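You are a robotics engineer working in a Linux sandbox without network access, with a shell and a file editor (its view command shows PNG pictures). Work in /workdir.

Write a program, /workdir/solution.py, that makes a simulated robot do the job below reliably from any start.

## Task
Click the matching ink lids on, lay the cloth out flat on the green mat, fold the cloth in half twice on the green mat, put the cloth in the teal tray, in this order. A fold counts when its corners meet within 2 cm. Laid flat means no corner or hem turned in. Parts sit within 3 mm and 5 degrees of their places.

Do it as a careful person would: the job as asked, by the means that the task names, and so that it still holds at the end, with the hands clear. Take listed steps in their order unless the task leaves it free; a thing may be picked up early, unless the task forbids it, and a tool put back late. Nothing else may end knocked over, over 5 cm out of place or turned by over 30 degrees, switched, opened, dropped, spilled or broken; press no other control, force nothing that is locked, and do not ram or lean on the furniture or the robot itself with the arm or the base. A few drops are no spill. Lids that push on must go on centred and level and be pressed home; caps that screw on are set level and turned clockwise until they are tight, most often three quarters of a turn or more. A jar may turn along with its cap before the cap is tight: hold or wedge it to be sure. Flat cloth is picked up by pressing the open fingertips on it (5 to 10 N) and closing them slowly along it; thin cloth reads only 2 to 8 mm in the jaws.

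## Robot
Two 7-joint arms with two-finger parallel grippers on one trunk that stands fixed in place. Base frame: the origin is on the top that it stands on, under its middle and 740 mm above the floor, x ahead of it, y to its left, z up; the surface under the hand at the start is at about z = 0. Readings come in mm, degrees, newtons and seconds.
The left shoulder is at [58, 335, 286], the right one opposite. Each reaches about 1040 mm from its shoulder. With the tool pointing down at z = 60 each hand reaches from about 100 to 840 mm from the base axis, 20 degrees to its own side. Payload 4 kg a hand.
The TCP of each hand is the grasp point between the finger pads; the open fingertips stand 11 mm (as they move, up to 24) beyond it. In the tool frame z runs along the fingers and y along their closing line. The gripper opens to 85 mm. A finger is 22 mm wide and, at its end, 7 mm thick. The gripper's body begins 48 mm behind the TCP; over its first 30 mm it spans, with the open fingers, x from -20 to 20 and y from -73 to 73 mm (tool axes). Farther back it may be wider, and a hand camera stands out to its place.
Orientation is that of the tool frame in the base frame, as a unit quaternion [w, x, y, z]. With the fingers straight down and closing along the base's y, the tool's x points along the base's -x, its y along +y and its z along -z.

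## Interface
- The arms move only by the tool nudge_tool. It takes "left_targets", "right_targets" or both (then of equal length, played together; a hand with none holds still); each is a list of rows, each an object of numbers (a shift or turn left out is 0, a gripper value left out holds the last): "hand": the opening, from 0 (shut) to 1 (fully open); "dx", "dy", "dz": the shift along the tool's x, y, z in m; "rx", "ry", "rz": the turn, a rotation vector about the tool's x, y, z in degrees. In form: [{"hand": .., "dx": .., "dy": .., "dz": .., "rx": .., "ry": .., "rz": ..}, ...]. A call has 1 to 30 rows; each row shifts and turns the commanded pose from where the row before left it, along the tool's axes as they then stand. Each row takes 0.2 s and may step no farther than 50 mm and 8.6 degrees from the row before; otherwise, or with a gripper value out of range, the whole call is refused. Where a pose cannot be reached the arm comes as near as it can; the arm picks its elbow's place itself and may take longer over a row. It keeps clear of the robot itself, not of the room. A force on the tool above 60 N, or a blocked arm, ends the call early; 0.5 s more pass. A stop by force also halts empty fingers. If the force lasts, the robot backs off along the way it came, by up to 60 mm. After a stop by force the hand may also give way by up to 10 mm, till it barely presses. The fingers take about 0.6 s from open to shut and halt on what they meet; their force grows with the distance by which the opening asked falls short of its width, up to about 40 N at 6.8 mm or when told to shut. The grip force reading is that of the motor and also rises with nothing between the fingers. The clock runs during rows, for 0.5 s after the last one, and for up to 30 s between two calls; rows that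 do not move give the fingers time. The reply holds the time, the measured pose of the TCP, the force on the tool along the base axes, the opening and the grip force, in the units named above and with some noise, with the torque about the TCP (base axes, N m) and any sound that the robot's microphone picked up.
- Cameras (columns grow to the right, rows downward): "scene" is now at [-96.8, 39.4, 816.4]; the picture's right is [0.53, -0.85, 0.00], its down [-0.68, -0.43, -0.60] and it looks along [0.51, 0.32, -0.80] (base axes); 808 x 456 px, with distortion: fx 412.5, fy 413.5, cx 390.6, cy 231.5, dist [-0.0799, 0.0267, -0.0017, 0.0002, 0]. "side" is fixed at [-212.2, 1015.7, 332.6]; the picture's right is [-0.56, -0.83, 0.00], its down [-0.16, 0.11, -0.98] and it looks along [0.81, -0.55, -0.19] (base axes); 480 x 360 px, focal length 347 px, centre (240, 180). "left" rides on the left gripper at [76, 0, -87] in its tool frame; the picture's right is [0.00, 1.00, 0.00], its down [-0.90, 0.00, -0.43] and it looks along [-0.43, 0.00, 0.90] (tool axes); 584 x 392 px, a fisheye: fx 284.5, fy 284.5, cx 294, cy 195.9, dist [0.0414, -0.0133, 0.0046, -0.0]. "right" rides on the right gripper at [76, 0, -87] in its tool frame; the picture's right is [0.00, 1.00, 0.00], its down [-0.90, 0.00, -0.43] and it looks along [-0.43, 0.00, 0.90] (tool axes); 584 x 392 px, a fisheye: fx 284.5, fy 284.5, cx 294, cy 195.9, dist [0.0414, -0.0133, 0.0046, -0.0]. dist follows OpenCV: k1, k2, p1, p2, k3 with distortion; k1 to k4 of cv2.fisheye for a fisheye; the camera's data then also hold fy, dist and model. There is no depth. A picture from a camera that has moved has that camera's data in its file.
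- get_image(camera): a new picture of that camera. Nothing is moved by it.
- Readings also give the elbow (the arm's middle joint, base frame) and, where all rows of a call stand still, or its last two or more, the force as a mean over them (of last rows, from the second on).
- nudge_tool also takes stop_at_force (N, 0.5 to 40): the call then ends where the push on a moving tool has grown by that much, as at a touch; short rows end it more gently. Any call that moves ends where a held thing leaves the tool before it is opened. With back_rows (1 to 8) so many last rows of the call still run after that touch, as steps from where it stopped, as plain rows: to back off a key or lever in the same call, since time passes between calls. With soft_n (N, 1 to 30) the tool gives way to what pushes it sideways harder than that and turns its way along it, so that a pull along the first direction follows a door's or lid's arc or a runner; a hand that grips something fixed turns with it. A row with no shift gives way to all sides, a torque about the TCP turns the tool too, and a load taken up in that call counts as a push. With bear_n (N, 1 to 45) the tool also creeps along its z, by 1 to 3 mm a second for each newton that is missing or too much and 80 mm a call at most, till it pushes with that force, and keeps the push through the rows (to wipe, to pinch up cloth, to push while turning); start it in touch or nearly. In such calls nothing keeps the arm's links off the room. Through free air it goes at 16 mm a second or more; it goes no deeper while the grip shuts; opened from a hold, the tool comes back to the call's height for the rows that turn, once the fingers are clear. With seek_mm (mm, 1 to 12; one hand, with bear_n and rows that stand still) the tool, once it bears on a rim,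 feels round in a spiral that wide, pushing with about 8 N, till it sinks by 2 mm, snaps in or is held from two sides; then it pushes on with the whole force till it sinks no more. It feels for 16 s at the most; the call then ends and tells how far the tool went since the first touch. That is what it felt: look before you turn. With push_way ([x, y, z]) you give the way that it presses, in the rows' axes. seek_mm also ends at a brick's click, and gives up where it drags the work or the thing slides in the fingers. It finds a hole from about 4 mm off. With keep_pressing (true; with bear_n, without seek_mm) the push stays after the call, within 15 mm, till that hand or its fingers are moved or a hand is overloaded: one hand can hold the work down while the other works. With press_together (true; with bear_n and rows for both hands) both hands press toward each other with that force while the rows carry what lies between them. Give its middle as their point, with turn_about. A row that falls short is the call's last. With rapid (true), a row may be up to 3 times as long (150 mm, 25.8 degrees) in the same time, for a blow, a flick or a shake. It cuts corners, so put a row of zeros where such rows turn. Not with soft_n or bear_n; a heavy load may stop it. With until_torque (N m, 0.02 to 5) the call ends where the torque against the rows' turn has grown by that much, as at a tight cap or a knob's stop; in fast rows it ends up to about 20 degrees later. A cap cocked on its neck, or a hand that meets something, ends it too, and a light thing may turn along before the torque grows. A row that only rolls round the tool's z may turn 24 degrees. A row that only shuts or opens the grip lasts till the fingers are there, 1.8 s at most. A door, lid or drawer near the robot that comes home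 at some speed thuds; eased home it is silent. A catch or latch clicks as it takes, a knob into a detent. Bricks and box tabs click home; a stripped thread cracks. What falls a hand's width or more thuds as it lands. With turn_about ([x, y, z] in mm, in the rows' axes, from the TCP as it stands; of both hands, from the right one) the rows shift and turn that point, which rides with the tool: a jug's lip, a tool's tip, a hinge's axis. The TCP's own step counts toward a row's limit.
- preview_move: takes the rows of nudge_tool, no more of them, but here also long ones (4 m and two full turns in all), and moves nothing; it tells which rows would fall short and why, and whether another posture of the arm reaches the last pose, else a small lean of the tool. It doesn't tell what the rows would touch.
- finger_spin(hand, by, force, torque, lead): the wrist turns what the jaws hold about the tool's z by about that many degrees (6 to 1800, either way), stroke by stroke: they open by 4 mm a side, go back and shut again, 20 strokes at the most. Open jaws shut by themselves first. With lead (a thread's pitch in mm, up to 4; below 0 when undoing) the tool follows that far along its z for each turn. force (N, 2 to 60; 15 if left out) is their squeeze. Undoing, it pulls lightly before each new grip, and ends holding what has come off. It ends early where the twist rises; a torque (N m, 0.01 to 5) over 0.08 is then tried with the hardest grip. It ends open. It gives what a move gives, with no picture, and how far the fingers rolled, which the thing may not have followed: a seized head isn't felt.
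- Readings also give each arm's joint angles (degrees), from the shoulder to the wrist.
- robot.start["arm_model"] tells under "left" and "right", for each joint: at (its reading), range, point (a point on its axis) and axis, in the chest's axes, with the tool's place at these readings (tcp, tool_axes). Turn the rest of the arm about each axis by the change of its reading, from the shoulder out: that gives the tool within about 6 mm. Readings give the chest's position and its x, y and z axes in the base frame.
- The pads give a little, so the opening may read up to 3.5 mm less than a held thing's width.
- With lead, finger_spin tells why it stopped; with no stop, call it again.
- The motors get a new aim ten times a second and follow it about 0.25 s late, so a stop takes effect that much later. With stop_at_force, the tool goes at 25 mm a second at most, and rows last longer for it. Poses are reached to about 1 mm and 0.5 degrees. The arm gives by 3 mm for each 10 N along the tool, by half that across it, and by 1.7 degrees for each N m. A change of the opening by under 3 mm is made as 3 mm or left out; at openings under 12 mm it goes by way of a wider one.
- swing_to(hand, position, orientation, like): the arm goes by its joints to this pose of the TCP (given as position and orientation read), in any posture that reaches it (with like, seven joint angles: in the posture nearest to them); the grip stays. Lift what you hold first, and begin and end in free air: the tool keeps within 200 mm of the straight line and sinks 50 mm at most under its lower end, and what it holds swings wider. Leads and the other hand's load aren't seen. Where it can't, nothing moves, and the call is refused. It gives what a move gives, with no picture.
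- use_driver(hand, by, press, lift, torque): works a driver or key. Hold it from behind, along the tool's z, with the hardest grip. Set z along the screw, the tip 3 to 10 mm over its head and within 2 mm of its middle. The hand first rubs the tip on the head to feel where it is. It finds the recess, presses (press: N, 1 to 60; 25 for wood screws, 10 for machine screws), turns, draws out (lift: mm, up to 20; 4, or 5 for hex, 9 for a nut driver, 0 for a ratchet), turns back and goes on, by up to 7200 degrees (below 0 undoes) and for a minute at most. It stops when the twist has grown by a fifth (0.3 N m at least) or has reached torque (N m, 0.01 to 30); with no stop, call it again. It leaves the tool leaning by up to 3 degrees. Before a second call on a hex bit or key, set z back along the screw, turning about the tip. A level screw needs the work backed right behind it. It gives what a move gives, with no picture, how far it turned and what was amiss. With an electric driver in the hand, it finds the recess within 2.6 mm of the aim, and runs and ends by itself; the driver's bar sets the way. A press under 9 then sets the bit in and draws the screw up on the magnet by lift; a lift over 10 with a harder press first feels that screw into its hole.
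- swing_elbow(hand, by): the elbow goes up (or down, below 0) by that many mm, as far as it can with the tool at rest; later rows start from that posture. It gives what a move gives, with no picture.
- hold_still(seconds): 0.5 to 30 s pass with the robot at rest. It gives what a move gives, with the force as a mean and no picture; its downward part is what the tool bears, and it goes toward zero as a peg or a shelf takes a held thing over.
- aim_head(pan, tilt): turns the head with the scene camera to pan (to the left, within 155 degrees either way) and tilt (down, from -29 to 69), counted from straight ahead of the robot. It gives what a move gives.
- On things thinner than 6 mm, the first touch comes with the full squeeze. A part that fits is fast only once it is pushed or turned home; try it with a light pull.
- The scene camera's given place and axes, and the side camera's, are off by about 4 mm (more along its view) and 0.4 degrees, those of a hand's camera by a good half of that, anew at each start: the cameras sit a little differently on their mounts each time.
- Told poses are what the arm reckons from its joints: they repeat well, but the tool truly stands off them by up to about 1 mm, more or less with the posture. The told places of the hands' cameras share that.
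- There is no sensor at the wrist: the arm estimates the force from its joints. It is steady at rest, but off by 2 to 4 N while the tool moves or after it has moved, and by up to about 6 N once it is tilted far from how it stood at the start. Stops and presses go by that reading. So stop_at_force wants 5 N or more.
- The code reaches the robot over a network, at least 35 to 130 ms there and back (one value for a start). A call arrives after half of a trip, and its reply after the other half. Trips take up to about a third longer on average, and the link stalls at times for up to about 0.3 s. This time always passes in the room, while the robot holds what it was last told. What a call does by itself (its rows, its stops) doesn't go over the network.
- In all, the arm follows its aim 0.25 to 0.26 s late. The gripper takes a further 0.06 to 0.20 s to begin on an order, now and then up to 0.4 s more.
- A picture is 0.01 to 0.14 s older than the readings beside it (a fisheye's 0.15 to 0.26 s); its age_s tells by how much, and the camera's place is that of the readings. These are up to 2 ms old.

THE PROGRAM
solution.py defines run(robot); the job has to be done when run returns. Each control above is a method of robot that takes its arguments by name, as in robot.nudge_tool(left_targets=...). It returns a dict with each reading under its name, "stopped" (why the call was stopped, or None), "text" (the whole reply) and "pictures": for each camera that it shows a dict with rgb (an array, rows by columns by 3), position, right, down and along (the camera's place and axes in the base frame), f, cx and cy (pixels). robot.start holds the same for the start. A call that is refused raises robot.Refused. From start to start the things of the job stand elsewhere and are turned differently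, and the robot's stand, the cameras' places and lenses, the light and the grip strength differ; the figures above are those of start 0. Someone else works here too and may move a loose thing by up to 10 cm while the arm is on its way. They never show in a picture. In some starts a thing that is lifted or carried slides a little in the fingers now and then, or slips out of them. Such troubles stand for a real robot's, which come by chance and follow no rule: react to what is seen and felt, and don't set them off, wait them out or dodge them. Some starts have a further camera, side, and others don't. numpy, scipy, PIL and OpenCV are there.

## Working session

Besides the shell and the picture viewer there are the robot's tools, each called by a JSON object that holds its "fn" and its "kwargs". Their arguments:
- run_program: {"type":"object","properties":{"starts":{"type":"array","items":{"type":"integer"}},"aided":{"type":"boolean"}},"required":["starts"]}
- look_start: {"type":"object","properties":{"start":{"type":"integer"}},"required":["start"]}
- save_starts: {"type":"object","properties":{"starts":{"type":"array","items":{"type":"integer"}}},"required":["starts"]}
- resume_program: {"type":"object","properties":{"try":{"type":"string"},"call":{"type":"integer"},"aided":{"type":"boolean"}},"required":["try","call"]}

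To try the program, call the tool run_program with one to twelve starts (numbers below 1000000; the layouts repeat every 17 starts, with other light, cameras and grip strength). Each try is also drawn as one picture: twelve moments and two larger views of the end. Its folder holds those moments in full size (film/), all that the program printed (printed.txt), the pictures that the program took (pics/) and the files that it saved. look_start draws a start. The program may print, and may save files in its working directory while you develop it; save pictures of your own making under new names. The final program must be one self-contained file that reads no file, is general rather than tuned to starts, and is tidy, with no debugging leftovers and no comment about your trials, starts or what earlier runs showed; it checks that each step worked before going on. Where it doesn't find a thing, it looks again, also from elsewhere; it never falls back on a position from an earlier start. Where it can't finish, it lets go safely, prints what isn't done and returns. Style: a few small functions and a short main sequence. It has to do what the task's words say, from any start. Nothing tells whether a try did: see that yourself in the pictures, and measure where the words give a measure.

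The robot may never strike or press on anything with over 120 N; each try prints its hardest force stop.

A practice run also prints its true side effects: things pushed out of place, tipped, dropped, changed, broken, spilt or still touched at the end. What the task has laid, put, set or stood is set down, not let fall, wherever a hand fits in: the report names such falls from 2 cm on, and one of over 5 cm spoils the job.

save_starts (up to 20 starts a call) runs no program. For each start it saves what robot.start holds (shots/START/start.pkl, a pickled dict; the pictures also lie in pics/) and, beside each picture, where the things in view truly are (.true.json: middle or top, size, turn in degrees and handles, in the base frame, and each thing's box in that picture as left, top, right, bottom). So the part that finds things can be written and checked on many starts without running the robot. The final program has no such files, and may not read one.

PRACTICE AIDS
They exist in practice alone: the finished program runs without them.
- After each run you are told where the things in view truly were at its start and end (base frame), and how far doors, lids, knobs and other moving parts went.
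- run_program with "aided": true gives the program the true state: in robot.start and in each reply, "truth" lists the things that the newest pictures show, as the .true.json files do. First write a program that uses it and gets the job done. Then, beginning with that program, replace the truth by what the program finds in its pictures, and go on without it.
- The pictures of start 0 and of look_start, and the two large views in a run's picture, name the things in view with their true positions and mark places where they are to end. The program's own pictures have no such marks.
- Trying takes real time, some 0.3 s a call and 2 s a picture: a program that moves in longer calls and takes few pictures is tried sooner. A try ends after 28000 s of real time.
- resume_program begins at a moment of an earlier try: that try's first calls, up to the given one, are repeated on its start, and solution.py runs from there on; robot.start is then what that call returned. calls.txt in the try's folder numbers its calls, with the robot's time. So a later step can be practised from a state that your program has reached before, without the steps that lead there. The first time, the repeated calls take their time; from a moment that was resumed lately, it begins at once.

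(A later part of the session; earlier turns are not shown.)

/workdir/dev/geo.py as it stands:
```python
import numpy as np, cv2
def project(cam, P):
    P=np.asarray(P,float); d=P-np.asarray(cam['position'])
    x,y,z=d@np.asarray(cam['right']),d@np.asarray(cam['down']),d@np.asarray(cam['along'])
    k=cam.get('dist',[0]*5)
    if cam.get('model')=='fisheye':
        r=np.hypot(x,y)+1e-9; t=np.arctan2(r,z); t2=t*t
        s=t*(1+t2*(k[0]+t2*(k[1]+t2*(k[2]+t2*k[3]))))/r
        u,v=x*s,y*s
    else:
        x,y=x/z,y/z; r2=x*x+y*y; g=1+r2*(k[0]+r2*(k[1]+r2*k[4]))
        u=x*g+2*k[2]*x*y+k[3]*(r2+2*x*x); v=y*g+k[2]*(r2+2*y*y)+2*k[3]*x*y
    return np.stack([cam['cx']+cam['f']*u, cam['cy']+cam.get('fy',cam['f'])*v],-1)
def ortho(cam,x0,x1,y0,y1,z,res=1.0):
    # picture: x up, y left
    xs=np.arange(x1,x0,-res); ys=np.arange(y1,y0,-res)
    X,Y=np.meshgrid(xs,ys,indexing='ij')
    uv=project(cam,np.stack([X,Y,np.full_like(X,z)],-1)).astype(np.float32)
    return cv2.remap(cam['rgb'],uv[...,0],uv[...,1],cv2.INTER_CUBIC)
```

```bash
cd /workdir; cat dev/vision.py dev/table.py
```

```text
# ---------------------------------------------------------------- seeing

HUES = {'red': (-28, 28, 0.28), 'green': (-143, -100, 0.12), 'blue': (115, 185, 0.12),
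        'mat': (-178, -143, 0.2), 'wood': (-100, -32, 0.17)}   # from, to, least saturation


def project(picture, points):
    """The pixels at which a picture shows these points; NaN for those behind the camera."""
    rays = np.asarray(points, float) - picture['position']
    x, y, z = (rays @ np.asarray(picture[axis]) for axis in ('right', 'down', 'along'))
    k = list(picture.get('dist', [0] * 5))
    z = np.where(z > 1, z, np.nan)
    if picture.get('model') == 'fisheye':
        r = np.hypot(x, y) + 1e-9
        t = np.arctan2(r, z)
        scale = t * np.polyval([*k[3::-1], 1], t * t) / r
        u, v = x * scale, y * scale
    else:
        x, y = x / z, y / z
        r2 = np.where(x * x + y * y < 3, x * x + y * y, np.nan)
        scale = np.polyval([k[4], k[1], k[0], 1], r2)
        u = x * scale + 2 * k[2] * x * y + k[3] * (r2 + 2 * x * x)
        v = y * scale + 2 * k[3] * x * y + k[2] * (r2 + 2 * y * y)
    return picture['cx'] + picture['f'] * u, picture['cy'] + picture.get('fy', picture['f']) * v


class View:
    """A picture redrawn as a map of the level plane at height z, round a centre."""

    def __init__(self, picture, centre, half, z, grain=1.0):
        self.eye, self.z, self.grain = np.asarray(picture['position'], float), z, grain
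        self.origin = np.asarray(centre[:2], float) - half
        ticks = np.arange(0, 2 * half, grain)
        self.xy = self.origin + np.dstack(np.meshgrid(ticks, ticks))
        u, v = project(picture, np.dstack([self.xy, np.full(self.xy.shape[:2], z)]))
        u, v = (np.nan_to_num(c, nan=-9).astype(np.float32) for c in (u, v))
        rgb = cv2.GaussianBlur(picture['rgb'].astype(np.float32), (0, 0), 0.6)
        self.rgb = cv2.remap(rgb, u, v, cv2.INTER_LINEAR)
        self.seen = (u > 1) & (v > 1) & (u < rgb.shape[1] - 2) & (v < rgb.shape[0] - 2)
        if picture.get('model') == 'fisheye':
            du, dv = (u - picture['cx']) / picture['f'], (v - picture['cy']) / picture['f']
            self.seen &= (np.hypot(du, dv) < 1.03) & ((dv < 0.11) | ((abs(du) < 0.28) & (dv < 0.5)))
        r, self.light, b = np.moveaxis(np.log(self.rgb + 4), 2, 0)
        self.redness, self.blueness = r - self.light, b - self.light

    def coloured(self, name):
        low, high, least = HUES[name]
        hue = np.degrees(np.arctan2(self.blueness, self.redness))
        return (self.seen & ((hue - low) % 360 < high - low) & (self.rgb.max(2) > 25)
                & (np.hypot(self.redness, self.blueness) > least))

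    def disc(self, diameter):
        return cv2.getStructuringElement(cv2.MORPH_ELLIPSE, (int(diameter / self.grain) | 1,) * 2)

    def tidied(self, mask, bridge, least):
        """The mask without gaps under bridge mm and without parts thinner than least mm."""
        mask = cv2.morphologyEx(mask.astype(np.uint8), cv2.MORPH_CLOSE, self.disc(bridge))
        return cv2.morphologyEx(mask, cv2.MORPH_OPEN, self.disc(least)) > 0

    def blobs(self, mask, smallest, largest):
        """The connected parts of a mask whose area in square mm is in the range, large ones first."""
        labels, count = ndimage.label(mask)
        areas = np.bincount(labels.ravel(), minlength=count + 1) * self.grain ** 2
        return [labels == i for i in np.argsort(-areas) if i and smallest <= areas[i] <= largest]

    def at(self, mask, xy):
        """The values of a map at these places."""
        col, line = np.moveaxis((np.asarray(xy) - self.origin) / self.grain, -1, 0)
        return ndimage.map_coordinates(mask.astype(np.float32), [np.atleast_1d(line), np.atleast_1d(col)], order=1)

    def drawn(self, xy, z):
        """Where the map shows a point that is at height z."""
        return self.eye[:2] + (xy - self.eye[:2]) * (self.eye[2] - self.z) / (self.eye[2] - z)

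    def inside(self, points):
        """How far each place of the map lies within the hull of the points, in mm."""
        hull = cv2.convexHull(np.float32(points))[:, 0]
        sides = np.roll(hull, -1, 0) - hull
        inward = sides[:, ::-1] * [-1, 1] / (np.linalg.norm(sides, axis=1, keepdims=True) + 1e-9)
        return (self.xy @ inward.T - (hull * inward).sum(1)).min(2)


def rectangle(centre, yaw, length, width):
    return np.array([centre + a * length / 2 * way(yaw) + b * width / 2 * way(yaw + 90)
                     for a, b in ((1, 1), (-1, 1), (-1, -1), (1, -1))])


# ---------------------------------------------------------------- mat, tray and cloth in pictures

class Frame:
    """A level rectangle. Its own axes: a along yaw, b to the left of that."""

    def __init__(self, middle, yaw, size):
        self.middle, self.yaw, self.size = np.asarray(middle, float), yaw, np.asarray(size, float)
        self.axes = np.array([way(yaw), way(yaw + 90)])

    @classmethod
    def round(cls, points, yaw):
        """The smallest rectangle round the points, its first axis within 45 degrees of yaw."""
        yaw += wrap(cv2.minAreaRect(np.float32(points))[2] - yaw, 90)
        own = points @ np.array([way(yaw), way(yaw + 90)]).T
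        low, high = own.min(0), own.max(0)
        return cls((low + high) / 2 @ np.array([way(yaw), way(yaw + 90)]), yaw, high - low)

    def at(self, a, b):
        return self.middle + np.array([a, b]) @ self.axes

    def own(self, xy):
        return (xy - self.middle) @ self.axes.T

    def outside(self, xy):
        """How far points lie outside the rectangle; below 0 within it."""
        return (np.abs(self.own(xy)) - self.size / 2).max(-1)


def green_thing(picture, near, z, sides):
    """The green or teal rectangle with sides in that range whose top is at height z, or None."""
    view = View(picture, near, 450, z, 2.0)
    green = view.seen & (view.redness < -0.1) & (view.blueness > 1.3 * view.redness)
    for least in (21, 3):
        for part in view.blobs(view.tidied(green, 5, least), 3e3, 2e5):
            frame = Frame.round(view.xy[part], heading(view.xy[part].mean(0)))
            if sides[0] < frame.size.min() and frame.size.max() < sides[1]:
                log('   green', frame.middle, frame.yaw, frame.size)  #DBG
                return frame


def cloth_mask(view, mat):
    """The largest pale patch on the table that has neither the wood's colour nor the mat's."""
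    a, b = np.moveaxis(mat.own(view.xy), 2, 0)
    table = view.seen & (b < mat.size[1] / 2 + 20) & (b > -400) & (a < 440)
    chroma = np.dstack([view.redness, view.blueness])
    wood = np.median(chroma[table & view.coloured('wood')], 0)
    green = table & (view.redness < -0.15)
    green = np.median(chroma[green], 0) if green.sum() > 500 else wood - (0.6, -0.2)
    pale = table & (view.blueness > 0.6 * wood[1]) & (view.redness > 0.4 * green[0]) & (view.redness < wood[0] + 0.1)
    core = view.blobs(view.tidied(pale & (view.blueness < 0.15), 1, 25), 3000, 2e5)
    if not core:
        return None
    off = gap(chroma, np.median(chroma[core[0]], 0))
    mask = table & (off < np.minimum(0.6 * gap(chroma, wood), gap(chroma, green))) & (off < 0.3)
    labels, _ = ndimage.label(ndimage.binary_fill_holes(view.tidied(view.tidied(mask, 1, 5), 5, 9)))
    return labels == np.bincount(labels[core[0] & (labels > 0)], minlength=2).argmax()


class Cloth:
    """The outline of the cloth as seen from above."""

    def __init__(self, view, mask):
        self.view, self.mask = view, mask
        line = max(cv2.findContours(mask.astype(np.uint8), cv2.RETR_EXTERNAL, cv2.CHAIN_APPROX_NONE)[0], key=len)[:, 0]
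        self.outline = view.xy[line[:, 1], line[:, 0]]
        self.middle, self.area = view.xy[mask].mean(0), mask.sum() * view.grain ** 2
        self.whole = not (ndimage.binary_dilation(mask, iterations=3) & ~ndimage.binary_erosion(view.seen)).any()

    def within(self, tip, depth):
        """The place on the cloth so far in from a tip of its outline."""
        near = self.view.xy[self.mask & (gap(self.view.xy, tip) < 45)]
        return tip + depth * unit(near.mean(0) - tip)

    def squareness(self, tip):
        """How well the outline at a tip matches a square corner, from 0 to 1."""
        inward = heading(self.within(tip, 1) - tip)
        rays = self.view.xy - (tip - 3 * way(inward))
        near = np.linalg.norm(rays, axis=2) < 70
        wedge = (rays @ way(inward - 45) > 0) & (rays @ way(inward + 45) > 0)
        return (near & wedge & self.mask).sum() / (near & (wedge | self.mask)).sum()

    def corners(self):
        """The four points of the outline that span most, counterclockwise."""
        hull = cv2.approxPolyDP(cv2.convexHull(np.float32(self.outline)), 2, True)[:, 0]
        return np.array(max(combinations(hull, 4), key=lambda four: cv2.contourArea(np.array(four))), float)

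    def horns(self):
        """The two tips on either side of the deepest bay of the outline."""
        ends = np.sort(cv2.convexHull(np.float32(self.outline), returnPoints=False)[:, 0])
        stretches = [self.outline.take(range(i, j + 1), 0, mode='wrap') for i, j in zip(ends, [*ends[1:], ends[0] + len(self.outline)])]
        depth = lambda s: np.abs((s - s[0]) @ way(heading(s[-1] - s[0]) + 90)).max()
        bay = max(stretches, key=lambda s: depth(s) + min(gap(s[0], s[-1]) - 130, 0))
        return bay[[0, -1]]
```

```bash
cd /workdir; cat dev/cloth.py dev/m1.py
```

```text
# ---------------------------------------------------------------- looking round

CAMERA = (76, 0, -87)                        # a hand's camera, in the tool frame
PARKED = pose((330, -200), 220, 20)          # where the right hand waits
CLOTH = np.array([275., 312.])               # the cloth's sides, mm


def look_down(arms, xy, yaw, height):
    """A picture from the left hand's camera that has xy in the middle of its clear part."""
    for tilt in range(10, 60, 2):
        eye = np.r_[xy - height * np.tan(np.radians(tilt - 9.5)) * way(yaw), height]
        p = np.r_[eye - attitude(yaw, tilt).apply(CAMERA), yaw, tilt, 0]
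        if reaches(L, p):
            break
    arms.raise_elbows()
    arms.move({L: (p, 85), R: (PARKED, 85)})
    return arms.look(L)


def find_green(arms, name, z, sides):
    """Find the mat or the tray from afar, then measure it from above."""
    for aside in (0, 120, -120):
        far = look_down(arms, way(45) * 850 + way(135) * aside, 45, 450)
        for picture in (far, None):
            rough = green_thing(picture or arms.look('scene'), (750, 600), z, sides)
            close = rough and green_thing(look_down(arms, rough.middle, rough.yaw, 470), rough.middle, z, sides)
            if close:
                return close
    raise Trouble(f'the {name} cannot be found')


def find_cloth(arms, mat, near, height=470, z=4):
    """Look for the cloth near a place, then elsewhere, till it is seen whole."""
    for xy in (near, mat.middle, mat.at(-300, -130), mat.at(0, -230), mat.at(-500, -100)):
        for _ in range(2):
            view = View(look_down(arms, xy, mat.yaw, height), xy, 300, z, 1.5)
            mask = cloth_mask(view, mat)
            if mask is None:
                break
            cloth = Cloth(view, mask)
            log('   cloth', mat.own(cloth.middle), round(cloth.area / CLOTH.prod(), 3), cloth.whole, mat.own(cloth.corners()))  #DBG
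            if cloth.whole and gap(cloth.middle, xy) < 100:
                return cloth
            xy, height = cloth.middle, 500
    raise Trouble('the cloth cannot be found')


# ---------------------------------------------------------------- the block of ink pads

def find_block(arms, near):
    for aside in (0, 60, -60):
        ink = ink_things(look_down(arms, near + aside * way(135), 45, 400), LID_ON_PAD[1][1])
        if ink:
            return Frame(ink.middle, ink.yaw, BLOCK)
    raise Trouble('the block of ink pads cannot be found')


def move_block(arms, block, goal):
    """Take the block by its long sides and set it down with its middle at goal, turned as it was."""
    for _ in range(4):
        yaw = 20 + wrap(block.yaw - 20, 180)
        tilt = min(over(L, xy, 0, yaw)[4] for xy in (block.middle, goal))
        at = lambda xy, z, opening: (over(L, xy, z - sink(opening), yaw, tilt), opening)
        arms.go(L, at(block.middle, 70, 85))
        if arms.go(L, at(block.middle, 40, 85)) and arms.go(L, at(block.middle, 4, 85), step=5, stop_at_force=10):
            arms.go(L, at(block.middle, 3, 58), at(block.middle, 3, 58))
            arms.go(L, (arms.aim[L], 0))
            held = arms.aim[L]
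            shift = np.r_[goal - block.middle, 0, 0, 0, 0]
            if abs(arms.opening(L) - BLOCK[1]) < 6:
                arms.go(L, held + [0, 0, 8, 0, 0, 0], held + shift + [0, 0, 8, 0, 0, 0], step=20)
                arms.go(L, raised(arms.aim[L] - [0, 0, 11, 0, 0, 0], 0), step=2, stop_at_force=10)
        arms.go(L, (arms.aim[L], 85))
        arms.go(L, raised(arms.aim[L], 100))
        block = find_block(arms, goal)
        if gap(block.middle, goal) < 12:
            return block
    raise Trouble('the block of ink pads could not be moved')


def clear_mat(arms, mat, block, cloth):
    """If the block stands on the mat, set it beside it; returns where the block is then."""
    if mat.outside(rectangle(block.middle, block.yaw, *BLOCK)).min() > 5:
        return block
    spots = [mat.at(-mat.size[0] / 2 - a, b) for a in (125, 165) for b in (80, 110, 50)]
    return move_block(arms, block, max(spots, key=lambda xy: min(Frame(xy, block.yaw, BLOCK).outside(cloth.outline).min(), 50)))


# ---------------------------------------------------------------- handling cloth

def sink(opening):
    """How much higher the fingertips stand when open than when shut."""
    return 13 * (opening / 85) ** 2.4


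def over(hand, xy, z, yaw, tilt=0):
    """The pose with the shut fingertips' lowest edge at xy, z, as near that tilt as the arm reaches."""
    poses = (pose(xy, z + 11 * abs(np.sin(np.radians(t))), yaw, t) for t in sorted(range(-60, 75), key=lambda t: abs(t - tilt)))
    return next((p for p in poses if reaches(hand, p)), pose(xy, z, yaw, 30))


class Grip:
    """A pinch of one hand on the cloth: where, with which yaw and tilt, and from which opening."""

    def __init__(self, hand, xy, yaw, tilt=0, opening=50, floor=2):
        self.hand, self.xy, self.yaw, self.opening, self.floor = hand, xy, yaw, opening, floor
        self.tilt = over(hand, xy, floor - 10, yaw, tilt)[4]

    def at(self, z, opening=0, xy=None):
        """The goal that has the fingertips so high above the floor."""
        return over(self.hand, self.xy if xy is None else xy, self.floor + z - sink(opening), self.yaw, self.tilt), opening

    def closing(self, share):
        return self.at(-2, share * self.opening if share > 0.25 else 0)


def pinch(arms, grips):
    """Press the open fingertips on the cloth and close them along it; true if all hands hold cloth."""
    at = lambda z: {g.hand: g.at(z, g.opening) for g in grips}
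    arms.move(at(110), at(50))
    arms.move(at(14), at(-2), step=25)
    arms.move(*({g.hand: g.closing(share) for g in grips} for share in np.linspace(0.9, 0.1, 9)))
    log('GRIP', [arms.opening(g.hand) for g in grips])  #DBG
    return holds_cloth(arms, grips)


def holds_cloth(arms, grips):
    return all(arms.opening(g.hand) > 1 for g in grips)


def unpinch(arms, grips):
    """Undo a pinch: press down, open the fingertips along the cloth and lift them."""
    arms.move({g.hand: g.at(-2) for g in grips}, step=15)
    stages = [{g.hand: g.closing(share) for g in grips} for share in np.linspace(0.3, 1, 8)]
    arms.move(stages[0])
    arms.move(*stages[1:])
    arms.move({g.hand: g.at(110, g.opening) for g in grips}, step=30)


def drag(arms, start, end, yaw=None, floor=1.5):
    """Slide the cloth under the shut fingertips of the left hand."""
    yaw = heading(start - SHOULDER[L][:2]) if yaw is None else yaw
    tilt = max(over(L, xy, floor - 4, yaw)[4] for xy in (start, end))
    at = lambda xy, z: (over(L, xy, z, yaw, tilt), 0)
    arms.go(L, at(start, 50))
    arms.go(L, at(start, 10), at(start, floor), step=20)
    arms.go(L, at(end, floor), step=10)
    arms.go(L, at(end, 50))


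# ---------------------------------------------------------------- laying the cloth out

def off_block(xy, yaw, block):
    """The place nearest xy at which the open fingers don't touch the block."""
    while block.outside(rectangle(xy, yaw, 22, 66)).min() < 6:
        xy = xy + 2 * unit(xy - block.at(np.clip(block.own(xy)[0], -80, 80), 0))
    return xy


def facing(cloth, mat, ends):
    """The way that a side of the cloth faces, as the nearest of the mat's own axes."""
    out = way(heading(ends[1] - ends[0]) + 90)
    a, b = mat.axes @ out * np.sign(out @ (np.mean(ends, 0) - cloth.middle))
    return np.array([np.sign(a), 0] if abs(a) > abs(b) else [0, np.sign(b)])


def spread(arms, mat, block, ends, out, span):
    """Take the cloth at the ends of a side, let it hang and draw it out flat the way that side faces.

    A side that runs along the mat is drawn across the mat; one that runs across it, along the free table beside it.
    """
    along = np.abs(out[::-1])
    ends = dict(zip((R, L), sorted(ends, key=lambda xy: mat.own(xy) @ along)))
    turn = wrap(heading(ends[L] - ends[R]) - heading(along @ mat.axes))
    finish = {(0, 1): (span / 2 - 150, 125), (0, -1): (span / 2 - 150, -125), (-1, 0): (-520, -180), (1, 0): (-230, -180)}[tuple(out)]
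    run_up = 290 if out[1] < 0 else 320
    place = lambda hand, back, span: mat.at(*(finish - back * out + (1 if hand == L else -1) * span / 2 * along))
    yaws = {R: mat.yaw, L: mat.yaw + 45 * along[1]}
    tilts = {hand: over(hand, place(hand, 0, span), -10, yaws[hand], 15 * along[0])[4] for hand in yaws}
    grips = [Grip(hand, off_block(xy, yaws[hand] + turn, block), yaws[hand] + turn, min(tilts[hand], 35), P['opening'], 2 * (mat.outside(xy) < 0))
             for hand, xy in ends.items()]
    hang = lambda back, z, span: {hand: over(hand, place(hand, back, span), z, yaws[hand], tilts[hand]) for hand in yaws}
    if pinch(arms, grips):
        slack = min(max(gap(*ends.values()), 170), span)
        apart = (slack - gap(*ends.values())) / 2 * unit(ends[L] - ends[R])
        arms.move({g.hand: g.at(130, 0, g.xy + (apart if g.hand == L else -apart)) for g in grips}, hang(200, 325, slack), hang(run_up, 325, slack), step=35)
        if not arms.move(hang(run_up, 325, span), step=4, stop_at_force=7):
            span = gap(arms.tip(L), arms.tip(R)) - 25
        log('SPAN', span)  #DBG
        arms.raise_elbows()
        arms.look('side') if 'side' in arms.robot.start['pictures'] else None  #DBG
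        arms.move(hang(run_up - 20, 270, span), hang(90, 55, span), hang(0, 12, span), step=30)
        grips = [Grip(hand, place(hand, 0, span), yaws[hand], tilts[hand], P['opening'], 2 * along[0]) for hand in yaws]
    unpinch(arms, grips)


def best_side(cloth, mat, last):
    """The side to take next: with square corners, in reach, and not the one that was just held."""
    corners = cloth.corners()

    def merit(ends):
        out = facing(cloth, mat, ends)
        reach = min(over(R, xy, -10, mat.yaw)[4] for xy in ends) <= 55
        worth = sum(map(cloth.squareness, ends)) + 0.15 * abs(out[1]) - 0.3 * (out @ last > 0) + 2 * reach
        log('   side', out, [round(cloth.squareness(e), 2) for e in ends], gap(*ends), round(worth, 2))  #DBG
        return worth

    return max((corners[[i - 1, i]] for i in range(4)), key=merit)


def flat_frame(cloth, mat):
    """The rectangle that the cloth would cover if its straight hems stayed where they are."""
    def misfit(p):
        outside = Frame(p[:2], p[2], size).outside(cloth.outline[::3])
        return np.sum(np.maximum(outside - 2, 0) / 3 - 1 / (1 + (outside / 4) ** 2))

    around = Frame.round(cloth.outline, mat.yaw)
    size = CLOTH if around.size[0] < 296 else CLOTH[::-1]
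    fits = [optimize.minimize(misfit, np.r_[around.at(*(size - around.size) / 2 * sign), around.yaw], method='Powell')
            for sign in product((-1, 1), repeat=2)]
    best = min(fits, key=lambda fit: fit.fun).x
    return Frame(best[:2], best[2], size)


def flaws(cloth, frame):
    """Where the outline falls short of the flat cloth's: the place on it and the way to go, worst first."""
    found = []
    for a, b in product((-1, 0, 1), repeat=2):
        if a or b:
            ideal, outward = frame.at(*frame.size / 2 * (a, b)), unit(np.array([a, b]) @ frame.axes)
            edge = cloth.outline[gap(cloth.outline, ideal).argmin()]
            found.append(((ideal - edge) @ outward - 3 * abs(a * b), edge, outward))
    return sorted(found, key=lambda flaw: -flaw[0])


def smooth(arms, mat, cloth):
    """Stroke out corners and hems that fall short; returns the cloth and whether it then lies flat on the mat."""
    for strokes_left in range(P['rounds'], -1, -1):
        frame = flat_frame(cloth, mat)
        found = flaws(cloth, frame)
        log('FLAWS', mat.own(frame.middle), frame.yaw - mat.yaw, frame.size, [(round(f[0]), frame.own(frame.middle + f[2]).round().astype(int).tolist()) for f in found])  #DBG
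        if cloth.area < 0.75 * CLOTH.prod() or mat.outside(cloth.outline).max() > 40 or not strokes_left:
            return cloth, False
        if found[0][0] < 7:
            return cloth, True
        for short, edge, outward in found[:4]:
            if short >= 7:
                drag(arms, edge - 20 * outward, edge + (short - 5) * outward)
        cloth = find_cloth(arms, mat, mat.middle)


def lay_flat(arms, mat, block, cloth):
    out = np.zeros(2)
    for _ in range(P['passes']):
        if cloth.area < 0.42 * CLOTH.prod():
            side = cloth.horns()
            ends, span = [cloth.within(end, 22) for end in side], 230
            out = facing(cloth, mat, side)
        else:
            side = best_side(cloth, mat, out)
            out = facing(cloth, mat, side)
            along = unit(side[1] - side[0])
            inward = way(heading(along) + 90)
            ends = side + P['inset'] * inward + [18 * along, -18 * along]
            span = CLOTH[int(gap(*side) > 290)] - 36 - P['slack']
        log('PASS', out, [mat.own(e).round().tolist() for e in ends])  #DBG
        spread(arms, mat, block, ends, out, span)
        cloth, flat = smooth(arms, mat, find_cloth(arms, mat, mat.at(-30, 0) if out[1] else mat.at(-350, -180)))
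        if flat:
            return cloth
    raise Trouble('the cloth does not lie flat')


P = {}
def run(robot):
    arms = Arms(robot)
    pick = lambda *v: v[arms.rng.integers(len(v))]
    P.update(passes=3, rounds=2, inset=pick(15, 22, 30), opening=pick(42, 50), slack=pick(5, 22))
    log('PARAM', P)
    try:
        mat = find_green(arms, 'mat', 2, (300, 460))
        block = find_block(arms, mat.at(-260, 70))
        cloth = find_cloth(arms, mat, mat.at(-300, -130), 430, 8)
        block = clear_mat(arms, mat, block, cloth)
        lay_flat(arms, mat, block, cloth)
        log('FLAT')
    except Trouble as t:
        log('FAILED', t)
```

```bash
cd /workdir; cat dev/hand.py dev/e8.py dev/e7.py; cat dev/grid.py; cat dev/fake.py
```

```text
# ---------------------------------------------------------------- handling cloth

def over(hand, xy, z, yaw, tilt=None):
    """The pose with the shut fingertips' lowest edge at xy, z, leaning no more than the reach asks."""
    for lean in [tilt] if tilt is not None else sorted(range(-30, 80), key=abs):
        p = pose(xy, z + 11 * abs(np.sin(np.radians(lean))), yaw, lean)
        if reaches(hand, p):
            break
    return p


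def sink(opening):
    """How much higher the fingertips stand when open than when shut."""
    return 13 * (opening / 85) ** 2.4


def pinch(arms, spots, opening=50, floor=2.0, press=2.0):
    """Press the open fingertips on the cloth and close them along it; spots is {hand: (xy, yaw)}."""
    tilts = {hand: over(hand, xy, floor - 8, yaw)[4] for hand, (xy, yaw) in spots.items()}
    at = lambda z, w: {hand: (over(hand, xy, z, yaw, tilts[hand]), w) for hand, (xy, yaw) in spots.items()}
    arms.move(at(floor + 50, opening))
    arms.move(at(floor + 12, opening), at(floor - press - sink(opening), opening), step=25)
    arms.move(*(at(floor - press - sink(w), w) for w in [*np.arange(opening - 5, 13, -5), 0, 0]))
    return [arms.opening(hand) for hand in spots]


def overview(arms, c, z=250):
    yaw = heading(c - SHOULDER[L][:2])
    arms.go(L, (np.array([*(c - 95 * way(yaw)), z, yaw, 20, 0]), 85))
    return arms.look(L)


def corners(arms):
    return np.array(arms.truth['cloth']['own_corners'])[:, :2]


def drag(arms, hand, start, end, yaw=None, force=5, floor=3.0, opening=0):
    yaw = heading(start - SHOULDER[hand][:2]) if yaw is None else yaw
    tilt = max(over(hand, xy, floor - 6, yaw)[4] for xy in (start, end))
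    at = lambda xy, z: (over(hand, xy, z - sink(opening), yaw, tilt), opening)
    arms.go(hand, at(start, 50))
    arms.go(hand, at(start, 10), at(start, floor - 0.3 * force), step=15)
    arms.go(hand, at(end, floor - 0.3 * force), step=8)
    arms.go(hand, at(end, 50))


def leaning(hand, xy, z, yaw, opening=0, lean=None):
    """The pose with the lowest fingertip edge at z, leaning away from the shoulder as the reach asks."""
    outward = way(heading(np.subtract(xy, SHOULDER[hand][:2])) - 90)
    for angle in [lean] if lean is not None else range(0, 80):
        turn = Rotation.from_rotvec([*outward * angle, 0], degrees=True) * attitude(yaw, 0)
        low = np.abs(turn.as_matrix()[2, :2]) @ (11, opening / 2 + 4)
        y, pitch, roll = turn.as_euler('ZYX', degrees=True)
        p = np.array([*(np.array([*xy, z + low]) - turn.apply([0, 0, FINGERTIP - sink(opening)])), y, -pitch, wrap(roll - 180)])
        if np.linalg.norm(wrist(hand, p)) <= REACH[1]:
            break
    return p


def turn_over(arms, corner, out0, target, out1, bite=38, short=50, sweep=40, height=None, floor=2.0, top=8, looks=False):
    """out0, out1: headings in which the corner points at first and at last."""
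    start = corner - (bite - 25) * way(out0)
    end = target - short * way(out1)
    turn = wrap(out1 + 180 - out0)
    radial = heading((start + end) / 2 - SHOULDER[L][:2])
    yaw = min((out0 + 90, out0 - 90), key=lambda y: abs(wrap(y + turn / 2 - radial)))
    arms.go(L, over(L, start, 90, yaw))
    log('GRIP', pinch(arms, {L: (start, yaw)}, floor=floor))
    if looks: arms.look(L)
    height = height or 0.36 * gap(start, end)
    arc = [leaning(L, start + (end - start) * (1 - np.cos(t)) / 2, top + height * np.sin(t), yaw + turn * t / np.pi) for t in np.linspace(0, np.pi, 17)]
    arms.go(L, *arc)
    if looks: arms.look(L)
    at = lambda d, z, w: (leaning(L, end + d * way(out1), z, yaw + turn, w), w)
    arms.go(L, at(10, top, 20))
    if looks: arms.look(L)
    arms.go(L, at(15 + sweep, top, 30), step=10)
    if looks: arms.look(L)
    arms.go(L, at(15 + sweep, 60, 30))


def fold_hem(arms, P, yaw, n, length, short=60, sweep=38, top=8, brush=10, height=None):
    """The hands hold a hem at P; fold it over along n to the point so far away."""
    span = length - short
    height = height or 0.4 * span
    at = lambda d, z, w=0: {h: (over(h, P[h] + d * n, z - sink(w), yaw) if abs(wrap(yaw - heading(P[h] - SHOULDER[h][:2]))) < 50 else leaning(h, P[h] + d * n, z, yaw, w), w) for h in P}
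    arms.move(*(at(span * (1 - np.cos(t)) / 2, top + height * np.sin(t)) for t in np.linspace(0, np.pi, 17)[1:]))
    arms.move(at(span + 10, brush, 20))
    arms.move(at(span + 15 + sweep, brush, 30), step=10)
    arms.move(at(span + 15 + sweep, 70, 30))


def carry(hand, xy, z, yaw, opening=0):
    if abs(wrap(yaw - heading(xy - SHOULDER[hand][:2]))) < 50:
        return over(hand, xy, z - sink(opening), yaw), opening
    return leaning(hand, xy, z, yaw, opening), opening


def hang_and_lay(arms, P, yaw, n, drop, end, top=8, side=False):
    """The hands hold the cloth at P; lift it clear and lay it along n, ending so far on."""
    at = lambda d, z, w=0: {h: carry(h, P[h] + d * n, z, yaw, w) for h in P}
    begin = end - drop - 25
    arms.move(at(0, 60), at(begin, drop + 30), step=30)
    if side: arms.look('side')
    arms.move(at(begin + 10, drop), at(end - 40, 30), at(end, top), step=20)
    arms.move(at(end, top, 40))
    arms.move(at(end + 10, 70, 40))


def edge_pinch(arms, spots, opening=50, floor=2.0, press=2.0):
    """spots is {hand: (xy of the inner finger's face, heading towards the hem, yaw)}; that finger stands still."""
    tilts = {h: over(h, xy + opening / 2 * way(out), floor - 8, yaw)[4] for h, (xy, out, yaw) in spots.items()}
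    at = lambda z, w: {h: (over(h, xy + w / 2 * way(out), z, yaw, tilts[h]), w) for h, (xy, out, yaw) in spots.items()}
    arms.move(at(floor + 50, opening))
    arms.move(at(floor + 12, opening), at(floor - press - sink(opening), opening), step=25)
    arms.move(*(at(floor - press - sink(w), w) for w in [*np.arange(opening - 5, 13, -5), 0, 0]))
    return [arms.opening(hand) for hand in spots]


def rolled(tip, out, yaw, roll, opening, inner=True, tilt=0):
    """Pose with a fingertip's face (or the middle) at tip; the finger on the side out is lower by the roll."""
    u = np.r_[way(out), 0]
    turn = Rotation.from_rotvec(np.cross([0, 0, 1], u) * roll, degrees=True)
    middle = np.asarray(tip, float) + (turn.apply(u) * opening / 2 if inner else 0) + [0, 0, 11 * abs(np.sin(np.radians(tilt)))]
    r = turn * attitude(yaw, tilt)
    y, pitch, rl = r.as_euler('ZYX', degrees=True)
    return np.array([*(middle - r.apply([0, 0, FINGERTIP - sink(opening)])), y, -pitch, wrap(rl - 180)]), opening


def hem_pinch(arms, xy, out, yaw, opening=52, floor=4.0, press=3.0, drop=2.5):
    pose_at = lambda z, w, tilt: rolled([*xy, z], out, yaw, min(np.degrees(drop / (w + 7)), 8), w, tilt=tilt)
    tilt = next(t for t in sorted(range(-60, 60), key=abs) if all(reaches(L, pose_at(0, w, t)[0]) for w in (0, opening)))
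    at = lambda z, w: pose_at(z, w, tilt)
    log('tilt', tilt)
    arms.go(L, at(floor + 50, opening))
    arms.go(L, at(floor + 12, opening), at(floor - press, opening), step=25)
    arms.go(L, *(at(floor - press, w) for w in [*np.arange(opening - 5, 13, -5), 0, 0]))
    log('GRIP', arms.opening(L))
    return tilt

M = np.array([641., 535.]); T = np.array([822., 819.])
A = lambda a, bb: M + a * way(45) + bb * way(135)

def run(robot):
    b = Arms(robot)
    b.look(L)
    k = corners(b)
    hem0, hem1 = (k[1] + k[2]) / 2, (k[0] + k[3]) / 2
    e = unit(hem1 - hem0); n = np.array([-e[1], e[0]])
    mid = (hem0 + hem1) / 2
    yaw = heading(e) - 90
    C = mid - CREASE * n
    b.go(L, over(L, C, 100, yaw))
    log('GRIP', pinch(b, {L: (C, yaw)}, W1, floor=3))
    at = lambda d, s, z, w=0: carry(L, C + d * e + s * n, z, yaw, w)
    s = 0
    for lift, pull, down, w, shift in WALK:
        s += pull
        b.go(L, at(0, s, lift), step=15)
        b.go(L, at(0, s, lift, w))
        s += shift
        b.go(L, at(0, s, down, w), step=10)
        b.go(L, at(0, s, down, 0), at(0, s, down, 0))
        log('GRIP', b.opening(L))
        b.look('side')
    b.go(L, at(0, s, 80), at(0, s, 185), step=30)
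    b.look('side')
    at = lambda bb, z, w=0: carry(L, A(0, bb), z, 45, w)
    b.go(L, at(270, 185), at(270, 95), step=30)
    b.look('side')
    b.go(L, at(180, 90), at(60, 50), at(-50, 12), step=20)
    b.go(L, at(-50, 12, 30))
    b.go(L, at(-90, 14, 30), step=10)
    b.go(L, at(-90, 70, 30))
    overview(b, M)

M = np.array([641., 535.]); T = np.array([822., 819.])
A = lambda a, bb: M + a * way(45) + bb * way(135)

def run(robot):
    b = Arms(robot)
    b.look(L)
    hem0, hem1 = np.array([524., 437.]), np.array([719., 633.])
    e = unit(hem1 - hem0); n = np.array([-e[1], e[0]])
    mid = (hem0 + hem1) / 2
    yaw = heading(e) - 90
    P = {L: mid - 75 * n}
    b.go(L, over(L, P[L], 100, yaw))
    log('GRIP', pinch(b, {L: (P[L], yaw)}, W2, floor=HOVER, press=0))
    b.look(L)
    at = lambda d, z, w=0: carry(L, P[L] + d * e, z, yaw, w)
    b.go(L, at(0, 60), at(-100, 160), step=30)
    b.look('side')
    b.go(L, at(-110, 135), at(-50, 105), at(20, 45), at(40, 12), step=20)
    b.go(L, at(40, 12, 40))
    b.go(L, at(45, 70, 40))
    overview(b, M)
    k = corners(b)
    crease = P[L] + (40 + 12) * e
    Q = crease - BITE * e
    b.go(L, over(L, Q, 100, yaw))
    log('GRIP', edge_pinch(b, {L: (Q, heading(e), yaw)}, BITE + 20))
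    b.look(L)
    b.go(L, carry(L, Q, 60, yaw), carry(L, Q - 30 * e, 180, yaw), step=30)
    b.look('side')
    u = way(45)
    b.go(L, carry(L, T - 100 * u, 190, 45), carry(L, T + 85 * u, 170, 135), step=30)
    b.look('side')
    b.go(L, carry(L, T + 85 * u, 135, 135), carry(L, T + 25 * u, 110, 135), carry(L, T - 45 * u, 50, 135), carry(L, T - 62 * u, 16, 135), step=20)
    b.go(L, carry(L, T - 62 * u, 16, 135, 30))
    b.go(L, carry(L, T - 62 * u, 100, 135, 30))
    b.go(L, pose((760, 660), 260, 40, 35)); b.look(L)
# one row per start: python3 dev/grid.py 036 [cams] [size] [starts] [skip]
import sys,glob,pickle,os,re,numpy as np,cv2
sys.path.insert(0,'/workdir/dev')
from geo import project
from top import top
run=sys.argv[1]; cams=sys.argv[2].split(','); S=int(sys.argv[3])
dirs=[f'runs/{run}_start{s}' for s in sys.argv[4].split(',')] if len(sys.argv)>4 and sys.argv[4]!='-' else sorted(glob.glob(f'runs/{run}_*'),key=lambda d:int(d.split('start')[1]))
sl=slice(*[int(x) if x else None for x in sys.argv[5].split(':')]) if len(sys.argv)>5 else slice(None)
half=int(sys.argv[6]) if len(sys.argv)>6 else 220
def crop(f):
    cam,truth,_=pickle.load(open(f,'rb')); c=truth['cloth']
    if f.endswith('left.pkl'): return cv2.resize(top(f,half,2*half/S),(S,S))
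    uv=project(cam,np.array(c['own_corners']+[c['centre']],float)); m=uv[-1]
    r=max(np.abs(uv-m).max()*1.25,60); s=S/(2*r)
    im=cv2.warpAffine(cam['rgb'][:,:,::-1],np.array([[s,0,S/2-s*m[0]],[0,s,S/2-s*m[1]]]),(S,S),flags=cv2.INTER_CUBIC)
    for i,q in enumerate(uv[:4]):
        pt=tuple(((q-m)*s+S/2).astype(int).tolist()); cv2.circle(im,pt,2,(0,0,255),-1); cv2.putText(im,str(i),(pt[0]+4,pt[1]),0,0.45,(0,0,255),1)
    lab=f.split('/')[-2][9:]+' '+os.path.basename(f)[4:-4]
    cv2.putText(im,lab,(4,14),0,0.45,(0,0,0),3); cv2.putText(im,lab,(4,14),0,0.45,(0,255,255),1); return im
rows=[[crop(f) for f in [f for f in sorted(glob.glob(d+'/look*')) if f[:-4].split('_')[-1] in cams][sl]] for d in dirs]
rows=[r for r in rows if r]; n=max(map(len,rows)); per=max(1,(1700//S)//n)
rows=[r+[r[0]*0]*(n-len(r)) for r in rows]
while len(rows)%per: rows.append([rows[0][0]*0]*n)
cv2.imwrite('/tmp/a.png',np.vstack([np.hstack(sum(rows[i:i+per],[])) for i in range(0,len(rows),per)]))
# kinematic dry run: python3 dev/fake.py  (pictures come from a saved run; only catches Python errors and reach problems)
import sys,os,glob,pickle,numpy as np
from scipy.spatial.transform import Rotation as Rot
os.makedirs('/tmp/fake',exist_ok=True); os.chdir('/tmp/fake')
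exec(open('/workdir/solution.py').read())
class Fake:
    class Refused(Exception): pass
    def __init__(s,start,pics):
        s.start=pickle.load(open(f'/workdir/shots/{start}/start.pkl','rb')); s.r=dict(s.start); s.pics=pics; s.r['stopped']=None; s.r['text']=''; s.worst=0
    def nudge_tool(s,**k):
        s.r=dict(s.r)
        for h in (L,R):
            rows=k.get(h+'_targets')
            if not rows: continue
            assert len(rows)<=30
            p=np.array(s.r[h+'_position'],float); w,x,y,z=s.r[h+'_orientation']; q=Rot.from_quat([x,y,z,w])
            for r in rows:
                d=np.array([r.get(a,0) for a in('dx','dy','dz')])*1000; rv=np.array([r.get(a,0) for a in('rx','ry','rz')])
                assert np.linalg.norm(d)<=50 and np.linalg.norm(rv)<=8.6,(d,rv)
                p=p+q.apply(d); q=q*Rot.from_rotvec(rv,degrees=True)
                if 'hand' in r: s.r[h+'_grip_width']=max(r['hand']*85,2.2)
            x,y,z,w=q.as_quat(); s.r[h+'_position']=p.round(2).tolist(); s.r[h+'_orientation']=[w,x,y,z]
            wv=p-q.apply([0,0,310])-SHOULDER[h]; s.r[h+'_elbow']=(SHOULDER[h]+sum(elbow_circle(wv))).tolist()
        s.r['time_s']=round(s.r['time_s']+0.2*len(rows or k.get('left_targets'))+0.5,1)
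        return s.r
    def get_image(s,camera):
        if camera!='left': return {'pictures':{camera:s.start['pictures'][camera]}}
        f=s.pics.pop(0) if len(s.pics)>1 else s.pics[0]
        return {'pictures':{camera:pickle.load(open(f,'rb'))[0]}}
d=sys.argv[1]; pics=[f'/workdir/runs/{d}/look{int(n):03d}_left.pkl' for n in sys.argv[2].split(',')]
t=time.process_time(); run(Fake(int(d.split('start')[1])%17,pics)); print(open('log.txt').read()); print('cpu',time.process_time()-t)
```

```bash
cd /workdir; cat dev/lids.py; python3 dev/grid.py 037 left,side 210 6,8,9,10,11,14 -9:
```

```text
# ---------------------------------------------------------------- the ink lids

COLOURS = ('red', 'green', 'blue')
LID = ((39, 0), (39, 16))                    # outlines as squares: side and height, mm
PAD = ((39, 10), (39, 17), (29, 25.5))
LID_ON_PAD = ((39, 10), (39, 33))
BLOCK = (190, 56)
PAD_PITCH = 65
PAD_RISE = 17                                # a seated lid is this much higher than a lying one


class Ink:
    """The places of the pads and of the loose lids, by colour."""

    def __init__(self, pads, lids):
        self.pads, self.lids = pads, lids
        first, last = max(combinations(pads.values(), 2), key=lambda ends: gap(*ends))
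        self.middle, self.yaw = (first + last) / 2, heading(last - first)

    def from_block(self, points):
        """How far points lie outside the block, in mm; below 0 on it."""
        over = np.abs((points - self.middle) @ np.array([way(self.yaw), way(self.yaw + 90)]).T) - (95, 28)
        return over.max(-1)

    def room(self, points, colour):
        """How near the points come to the block or to a lid of another colour."""
        others = [gap(points, xy).min() - 24 for c, xy in self.lids.items() if c != colour]
        return min([self.from_block(points).min(), *others])


def colour_spots(view, colour):
    """The middle of each patch of an ink colour, and how clearly it shows the dark rim of a pad."""
    lines = cv2.morphologyEx(np.log(view.rgb.max(2) + 4), cv2.MORPH_BLACKHAT, view.disc(11))
    patches = view.blobs(view.tidied(view.tidied(view.coloured(colour), 1, 3), 7, 13), 450, 4200)
    inner = lambda middle: gap(view.xy, middle) < 17
    middles = [view.xy[patch].mean(0) for patch in patches]
    return [(middle, np.percentile(lines[inner(middle)], 92)) for middle in middles]


def row_misfit(spots):
    """How far three spots are from being the row of pads, in mm."""
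    first, middle, last = min(((a, b, c) for i in range(3) for a, b, c in [np.roll(spots, i, 0)]),
                              key=lambda r: gap((r[0] + r[2]) / 2, r[1]))
    return gap((first + last) / 2, middle) + abs(gap(first, last) - 2 * PAD_PITCH) / 2


def ink_things(picture, z=17):
    """The pads and lids that a picture shows, or None if it doesn't show the row of pads."""
    view = View(picture, (450, 350), 400, z, 1.5)
    spots = [colour_spots(view, colour) for colour in COLOURS]
    cost = lambda three: row_misfit([s[0] for s in three]) - 10 * min(sum(s[1] for s in three), 1)
    pads = min(product(*spots), key=cost, default=None)
    if pads is None or row_misfit([s[0] for s in pads]) > 14:
        return None
    lids = {colour: min((s for s in found if s is not pad), key=lambda s: gap(s[0], pad[0]))[0]
            for colour, found, pad in zip(COLOURS, spots, pads) if len(found) > 1}
    return Ink({colour: pad[0] for colour, pad in zip(COLOURS, pads)}, lids)


def fit_square(picture, colour, near, shape):
    """Place and yaw of the thing of this colour and shape that a close picture shows near a place."""
    view = View(picture, near, 60, shape[-1][1], 1.0)
    patches = view.blobs(view.tidied(view.coloured(colour), 7, 9), 500, 4200)
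    if not patches:
        return None
    patch = view.inside(view.xy[min(patches, key=lambda p: gap(view.xy[p].mean(0), near))]) > -0.5
    other = np.any([view.coloured(name) for name in HUES if name != colour], 0)
    votes = patch * 1.0 - (other & ~patch) - 0.15 * ~patch

    def cover(p):
        corners = [view.drawn(rectangle(p[:2], p[2], side, side), z) for side, z in shape]
        return np.clip(view.inside(np.vstack(corners)) / 1.5 + 0.5, 0, 1)

    loss = lambda p: -(cover(p) * votes).sum()
    start = min((np.r_[view.xy[patch].mean(0), yaw] for yaw in range(0, 90, 10)), key=loss)
    best = optimize.minimize(loss, start, method='Nelder-Mead', options={
        'initial_simplex': start + np.vstack([np.zeros(3), np.diag([3, 3, 6])]), 'xatol': 0.1, 'fatol': 0.2}).x
    covered = cover(best) > 0.5
    fit_square.q = ((covered & patch).sum() / covered.sum(), (covered & patch).sum() / patch.sum(), view.seen[covered].mean())  #DBG
    log('   fit', colour, best, np.round(fit_square.q, 2).tolist())  #DBG
    whole = view.seen[covered].mean() > 0.97 and (covered & patch).sum() > 0.5 * covered.sum()
    return (best[:2], best[2]) if whole else None


def find_ink(arms, colour=None):
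    """Look for the pads, and for the lid of a colour, from one place after another."""
    found = None
    for xy, z, yaw in (((450, 420), 260, 20), ((470, 300), 280, -10), ((400, 480), 230, 50)):
        arms.go(L, raised(arms.aim[L], 130), pose(xy, z, yaw))
        for camera in ('scene', L):
            ink = ink_things(arms.look(camera))
            log('   ink', ink and (np.round(list(ink.pads.values())).tolist(), {c: np.round(v).tolist() for c, v in ink.lids.items()}))  #DBG
            if ink and colour in (None, *ink.lids):
                return ink
            found = ink or found
    if not found:
        raise Trouble('the ink pads cannot be found')
    return found


def raised(p, z):
    return np.array([*p[:2], max(p[2], z), *p[3:]])


def lid_pose(xy, rise, yaw, tilt):
    """The pose of a hand that holds a lid whose foot is at the height rise."""
    return pose(xy, rise + 10 + 11 * abs(np.sin(np.radians(tilt))), yaw, tilt, beyond=15)


def lid_grasp(ink, colour, xy, yaws):
    """The yaw at the lid, the yaw at its pad and the tilt for both: in reach, with room for the fingers."""
    options = []
    for yaw, pad_yaw in product(yaws, (ink.yaw, ink.yaw + 180)):
        fingers = np.vstack([rectangle(xy + side * way(yaw + 90), yaw, 22, 9) for side in (-31, 31)])
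        tilt = next((t for t in range(0, -36, -1) if reaches(L, lid_pose(xy, 0, yaw, t))
                     and reaches(L, lid_pose(ink.pads[colour], PAD_RISE, pad_yaw, t))), None)
        if tilt is not None:
            tight = max(0, 5 - ink.room(fingers, colour))
            options.append((3 * tight - tilt + 0.05 * (abs(wrap(yaw - 20)) + abs(wrap(pad_yaw - 20))), yaw, pad_yaw, tilt))
    if not options:
        raise Trouble(f'the {colour} lid lies out of reach')
    return min(options)[1:]


def close_look(arms, colour, shape, xy, yaw, tilt):
    """Hover short of a place and fit the square thing there, from a second spot if need be."""
    for back, aside in ((42, 0), (30, 20), (55, -20)):
        if not arms.go(L, lid_pose(xy - back * way(yaw) + aside * way(yaw + 90), 45, yaw, tilt)):
            raise Trouble(f'the hand was stopped near the {colour} lid or pad')
        found = fit_square(arms.look(L), colour, xy, shape)
        if found:
            return found
    raise Trouble(f'the {colour} lid or pad is no longer where it was')


def pick_lid(arms, ink, colour):
    """Take the lid by two sides; returns the yaw and tilt with which it goes on its pad."""
    xy = ink.lids.get(colour, ink.pads[colour])
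    rise = 20 if ink.from_block(xy) < -5 else 0
    shape = [(side, z + rise) for side, z in LID]
    yaw, _, tilt = lid_grasp(ink, colour, xy, [heading(xy - SHOULDER[L][:2])])
    arms.go(L, (lid_pose(xy, 90, yaw, tilt), 52))
    for _ in range(4):
        seen, turn = close_look(arms, colour, shape, xy, yaw, tilt)
        better, pad_yaw, tilt = lid_grasp(ink, colour, seen, turn + 90 * np.arange(4))
        steady = gap(seen, xy) < 8 and abs(wrap(better - yaw)) < 8
        xy, yaw = seen, better
        if steady:
            break
    arms.go(L, lid_pose(xy, rise + 24, yaw, tilt))
    if not arms.go(L, lid_pose(xy, rise, yaw, tilt), step=5, stop_at_force=9):
        arms.go(L, arms.aim[L] + [0, 0, 2, 0, 0, 0])
    arms.go(L, (arms.aim[L], 0))
    if not holds_lid(arms):
        raise Trouble(f'the {colour} lid was missed')
    return pad_yaw, tilt


def holds_lid(arms):
    return 35 < arms.opening(L) < 43


def carry_lid(arms, xy, yaw, tilt):
    """Carry the lid low, just clear of the other things."""
    above = lid_pose(xy, 45, yaw, tilt)
    arms.go(L, raised(arms.aim[L], above[2]), above, step=30)
    if not holds_lid(arms):
        raise Trouble('a lid slipped from the fingers')


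def press_lid(arms, xy, yaw, tilt):
    """Lower the lid onto its pad, feel for the fit and press; true if it clicked home."""
    arms.go(L, lid_pose(xy, 38, yaw, tilt), lid_pose(xy, PAD_RISE + 13, yaw, tilt), step=15)
    arms.heard = ''
    arms.go(L, lid_pose(xy, PAD_RISE - 3, yaw, tilt), step=2, stop_at_force=6)
    downward = attitude(yaw, tilt).inv().apply([0, 0, -1]).tolist()
    entered = lambda: arms.pose(L)[2] < lid_pose(xy, PAD_RISE + 5, yaw, tilt)[2]
    plain, seek = {}, {'seek_mm': 6}
    for manner in (plain, seek, plain) if entered() or 'snap' in arms.heard else (seek, plain):
        arms.nudge({L: [{}] * 8}, bear_n=20, push_way=downward, **manner)
        arms.ease(L)
        if 'snap' in arms.heard:
            return True
    return False


def set_lid_aside(arms, ink, colour, yaw, tilt):
    """Put the lid down on a free spot beside the block, where it settles level."""
    spots = [ink.middle + a * way(ink.yaw) + b * way(ink.yaw + 90) for a in (0, -50, 50) for b in (-75, 75)]
    spot = max(spots, key=lambda xy: (reaches(L, lid_pose(xy, 0, yaw, tilt)), wrap(heading(xy - ink.middle) - 45) > 0,
                                      ink.room(xy[None], colour)))
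    carry_lid(arms, spot, yaw, tilt)
    arms.go(L, lid_pose(spot, 0, yaw, tilt), step=5, stop_at_force=6)


def put_lid_on(arms, colour):
    ink = find_ink(arms, colour)
    yaw, tilt = pick_lid(arms, ink, colour)
    pad = ink.pads[colour]
    try:
        for _ in range(2):
            carry_lid(arms, pad - 42 * way(yaw), yaw, tilt)
            pad, turn = close_look(arms, colour, PAD, pad, yaw, tilt)
            yaw += wrap(turn - yaw, 90)
            if holds_lid(arms) and press_lid(arms, pad, yaw, tilt):
                return
        raise Trouble(f'the {colour} lid did not click')
    except Trouble:
        if holds_lid(arms):
            set_lid_aside(arms, ink, colour, yaw, tilt)
        raise


def let_go_of_lid(arms):
    arms.go(L, (arms.aim[L], 54))
    arms.go(L, raised(arms.aim[L], 100))


def put_lids_on(arms):
    for colour in COLOURS:
        for tries_left in range(5, -1, -1):
            try:
                put_lid_on(arms, colour)
                break
            except Trouble as trouble:
                log('TROUBLE', trouble)  #DBG
                if not tries_left:
                    raise
            finally:
                let_go_of_lid(arms)
    return find_ink(arms)
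```

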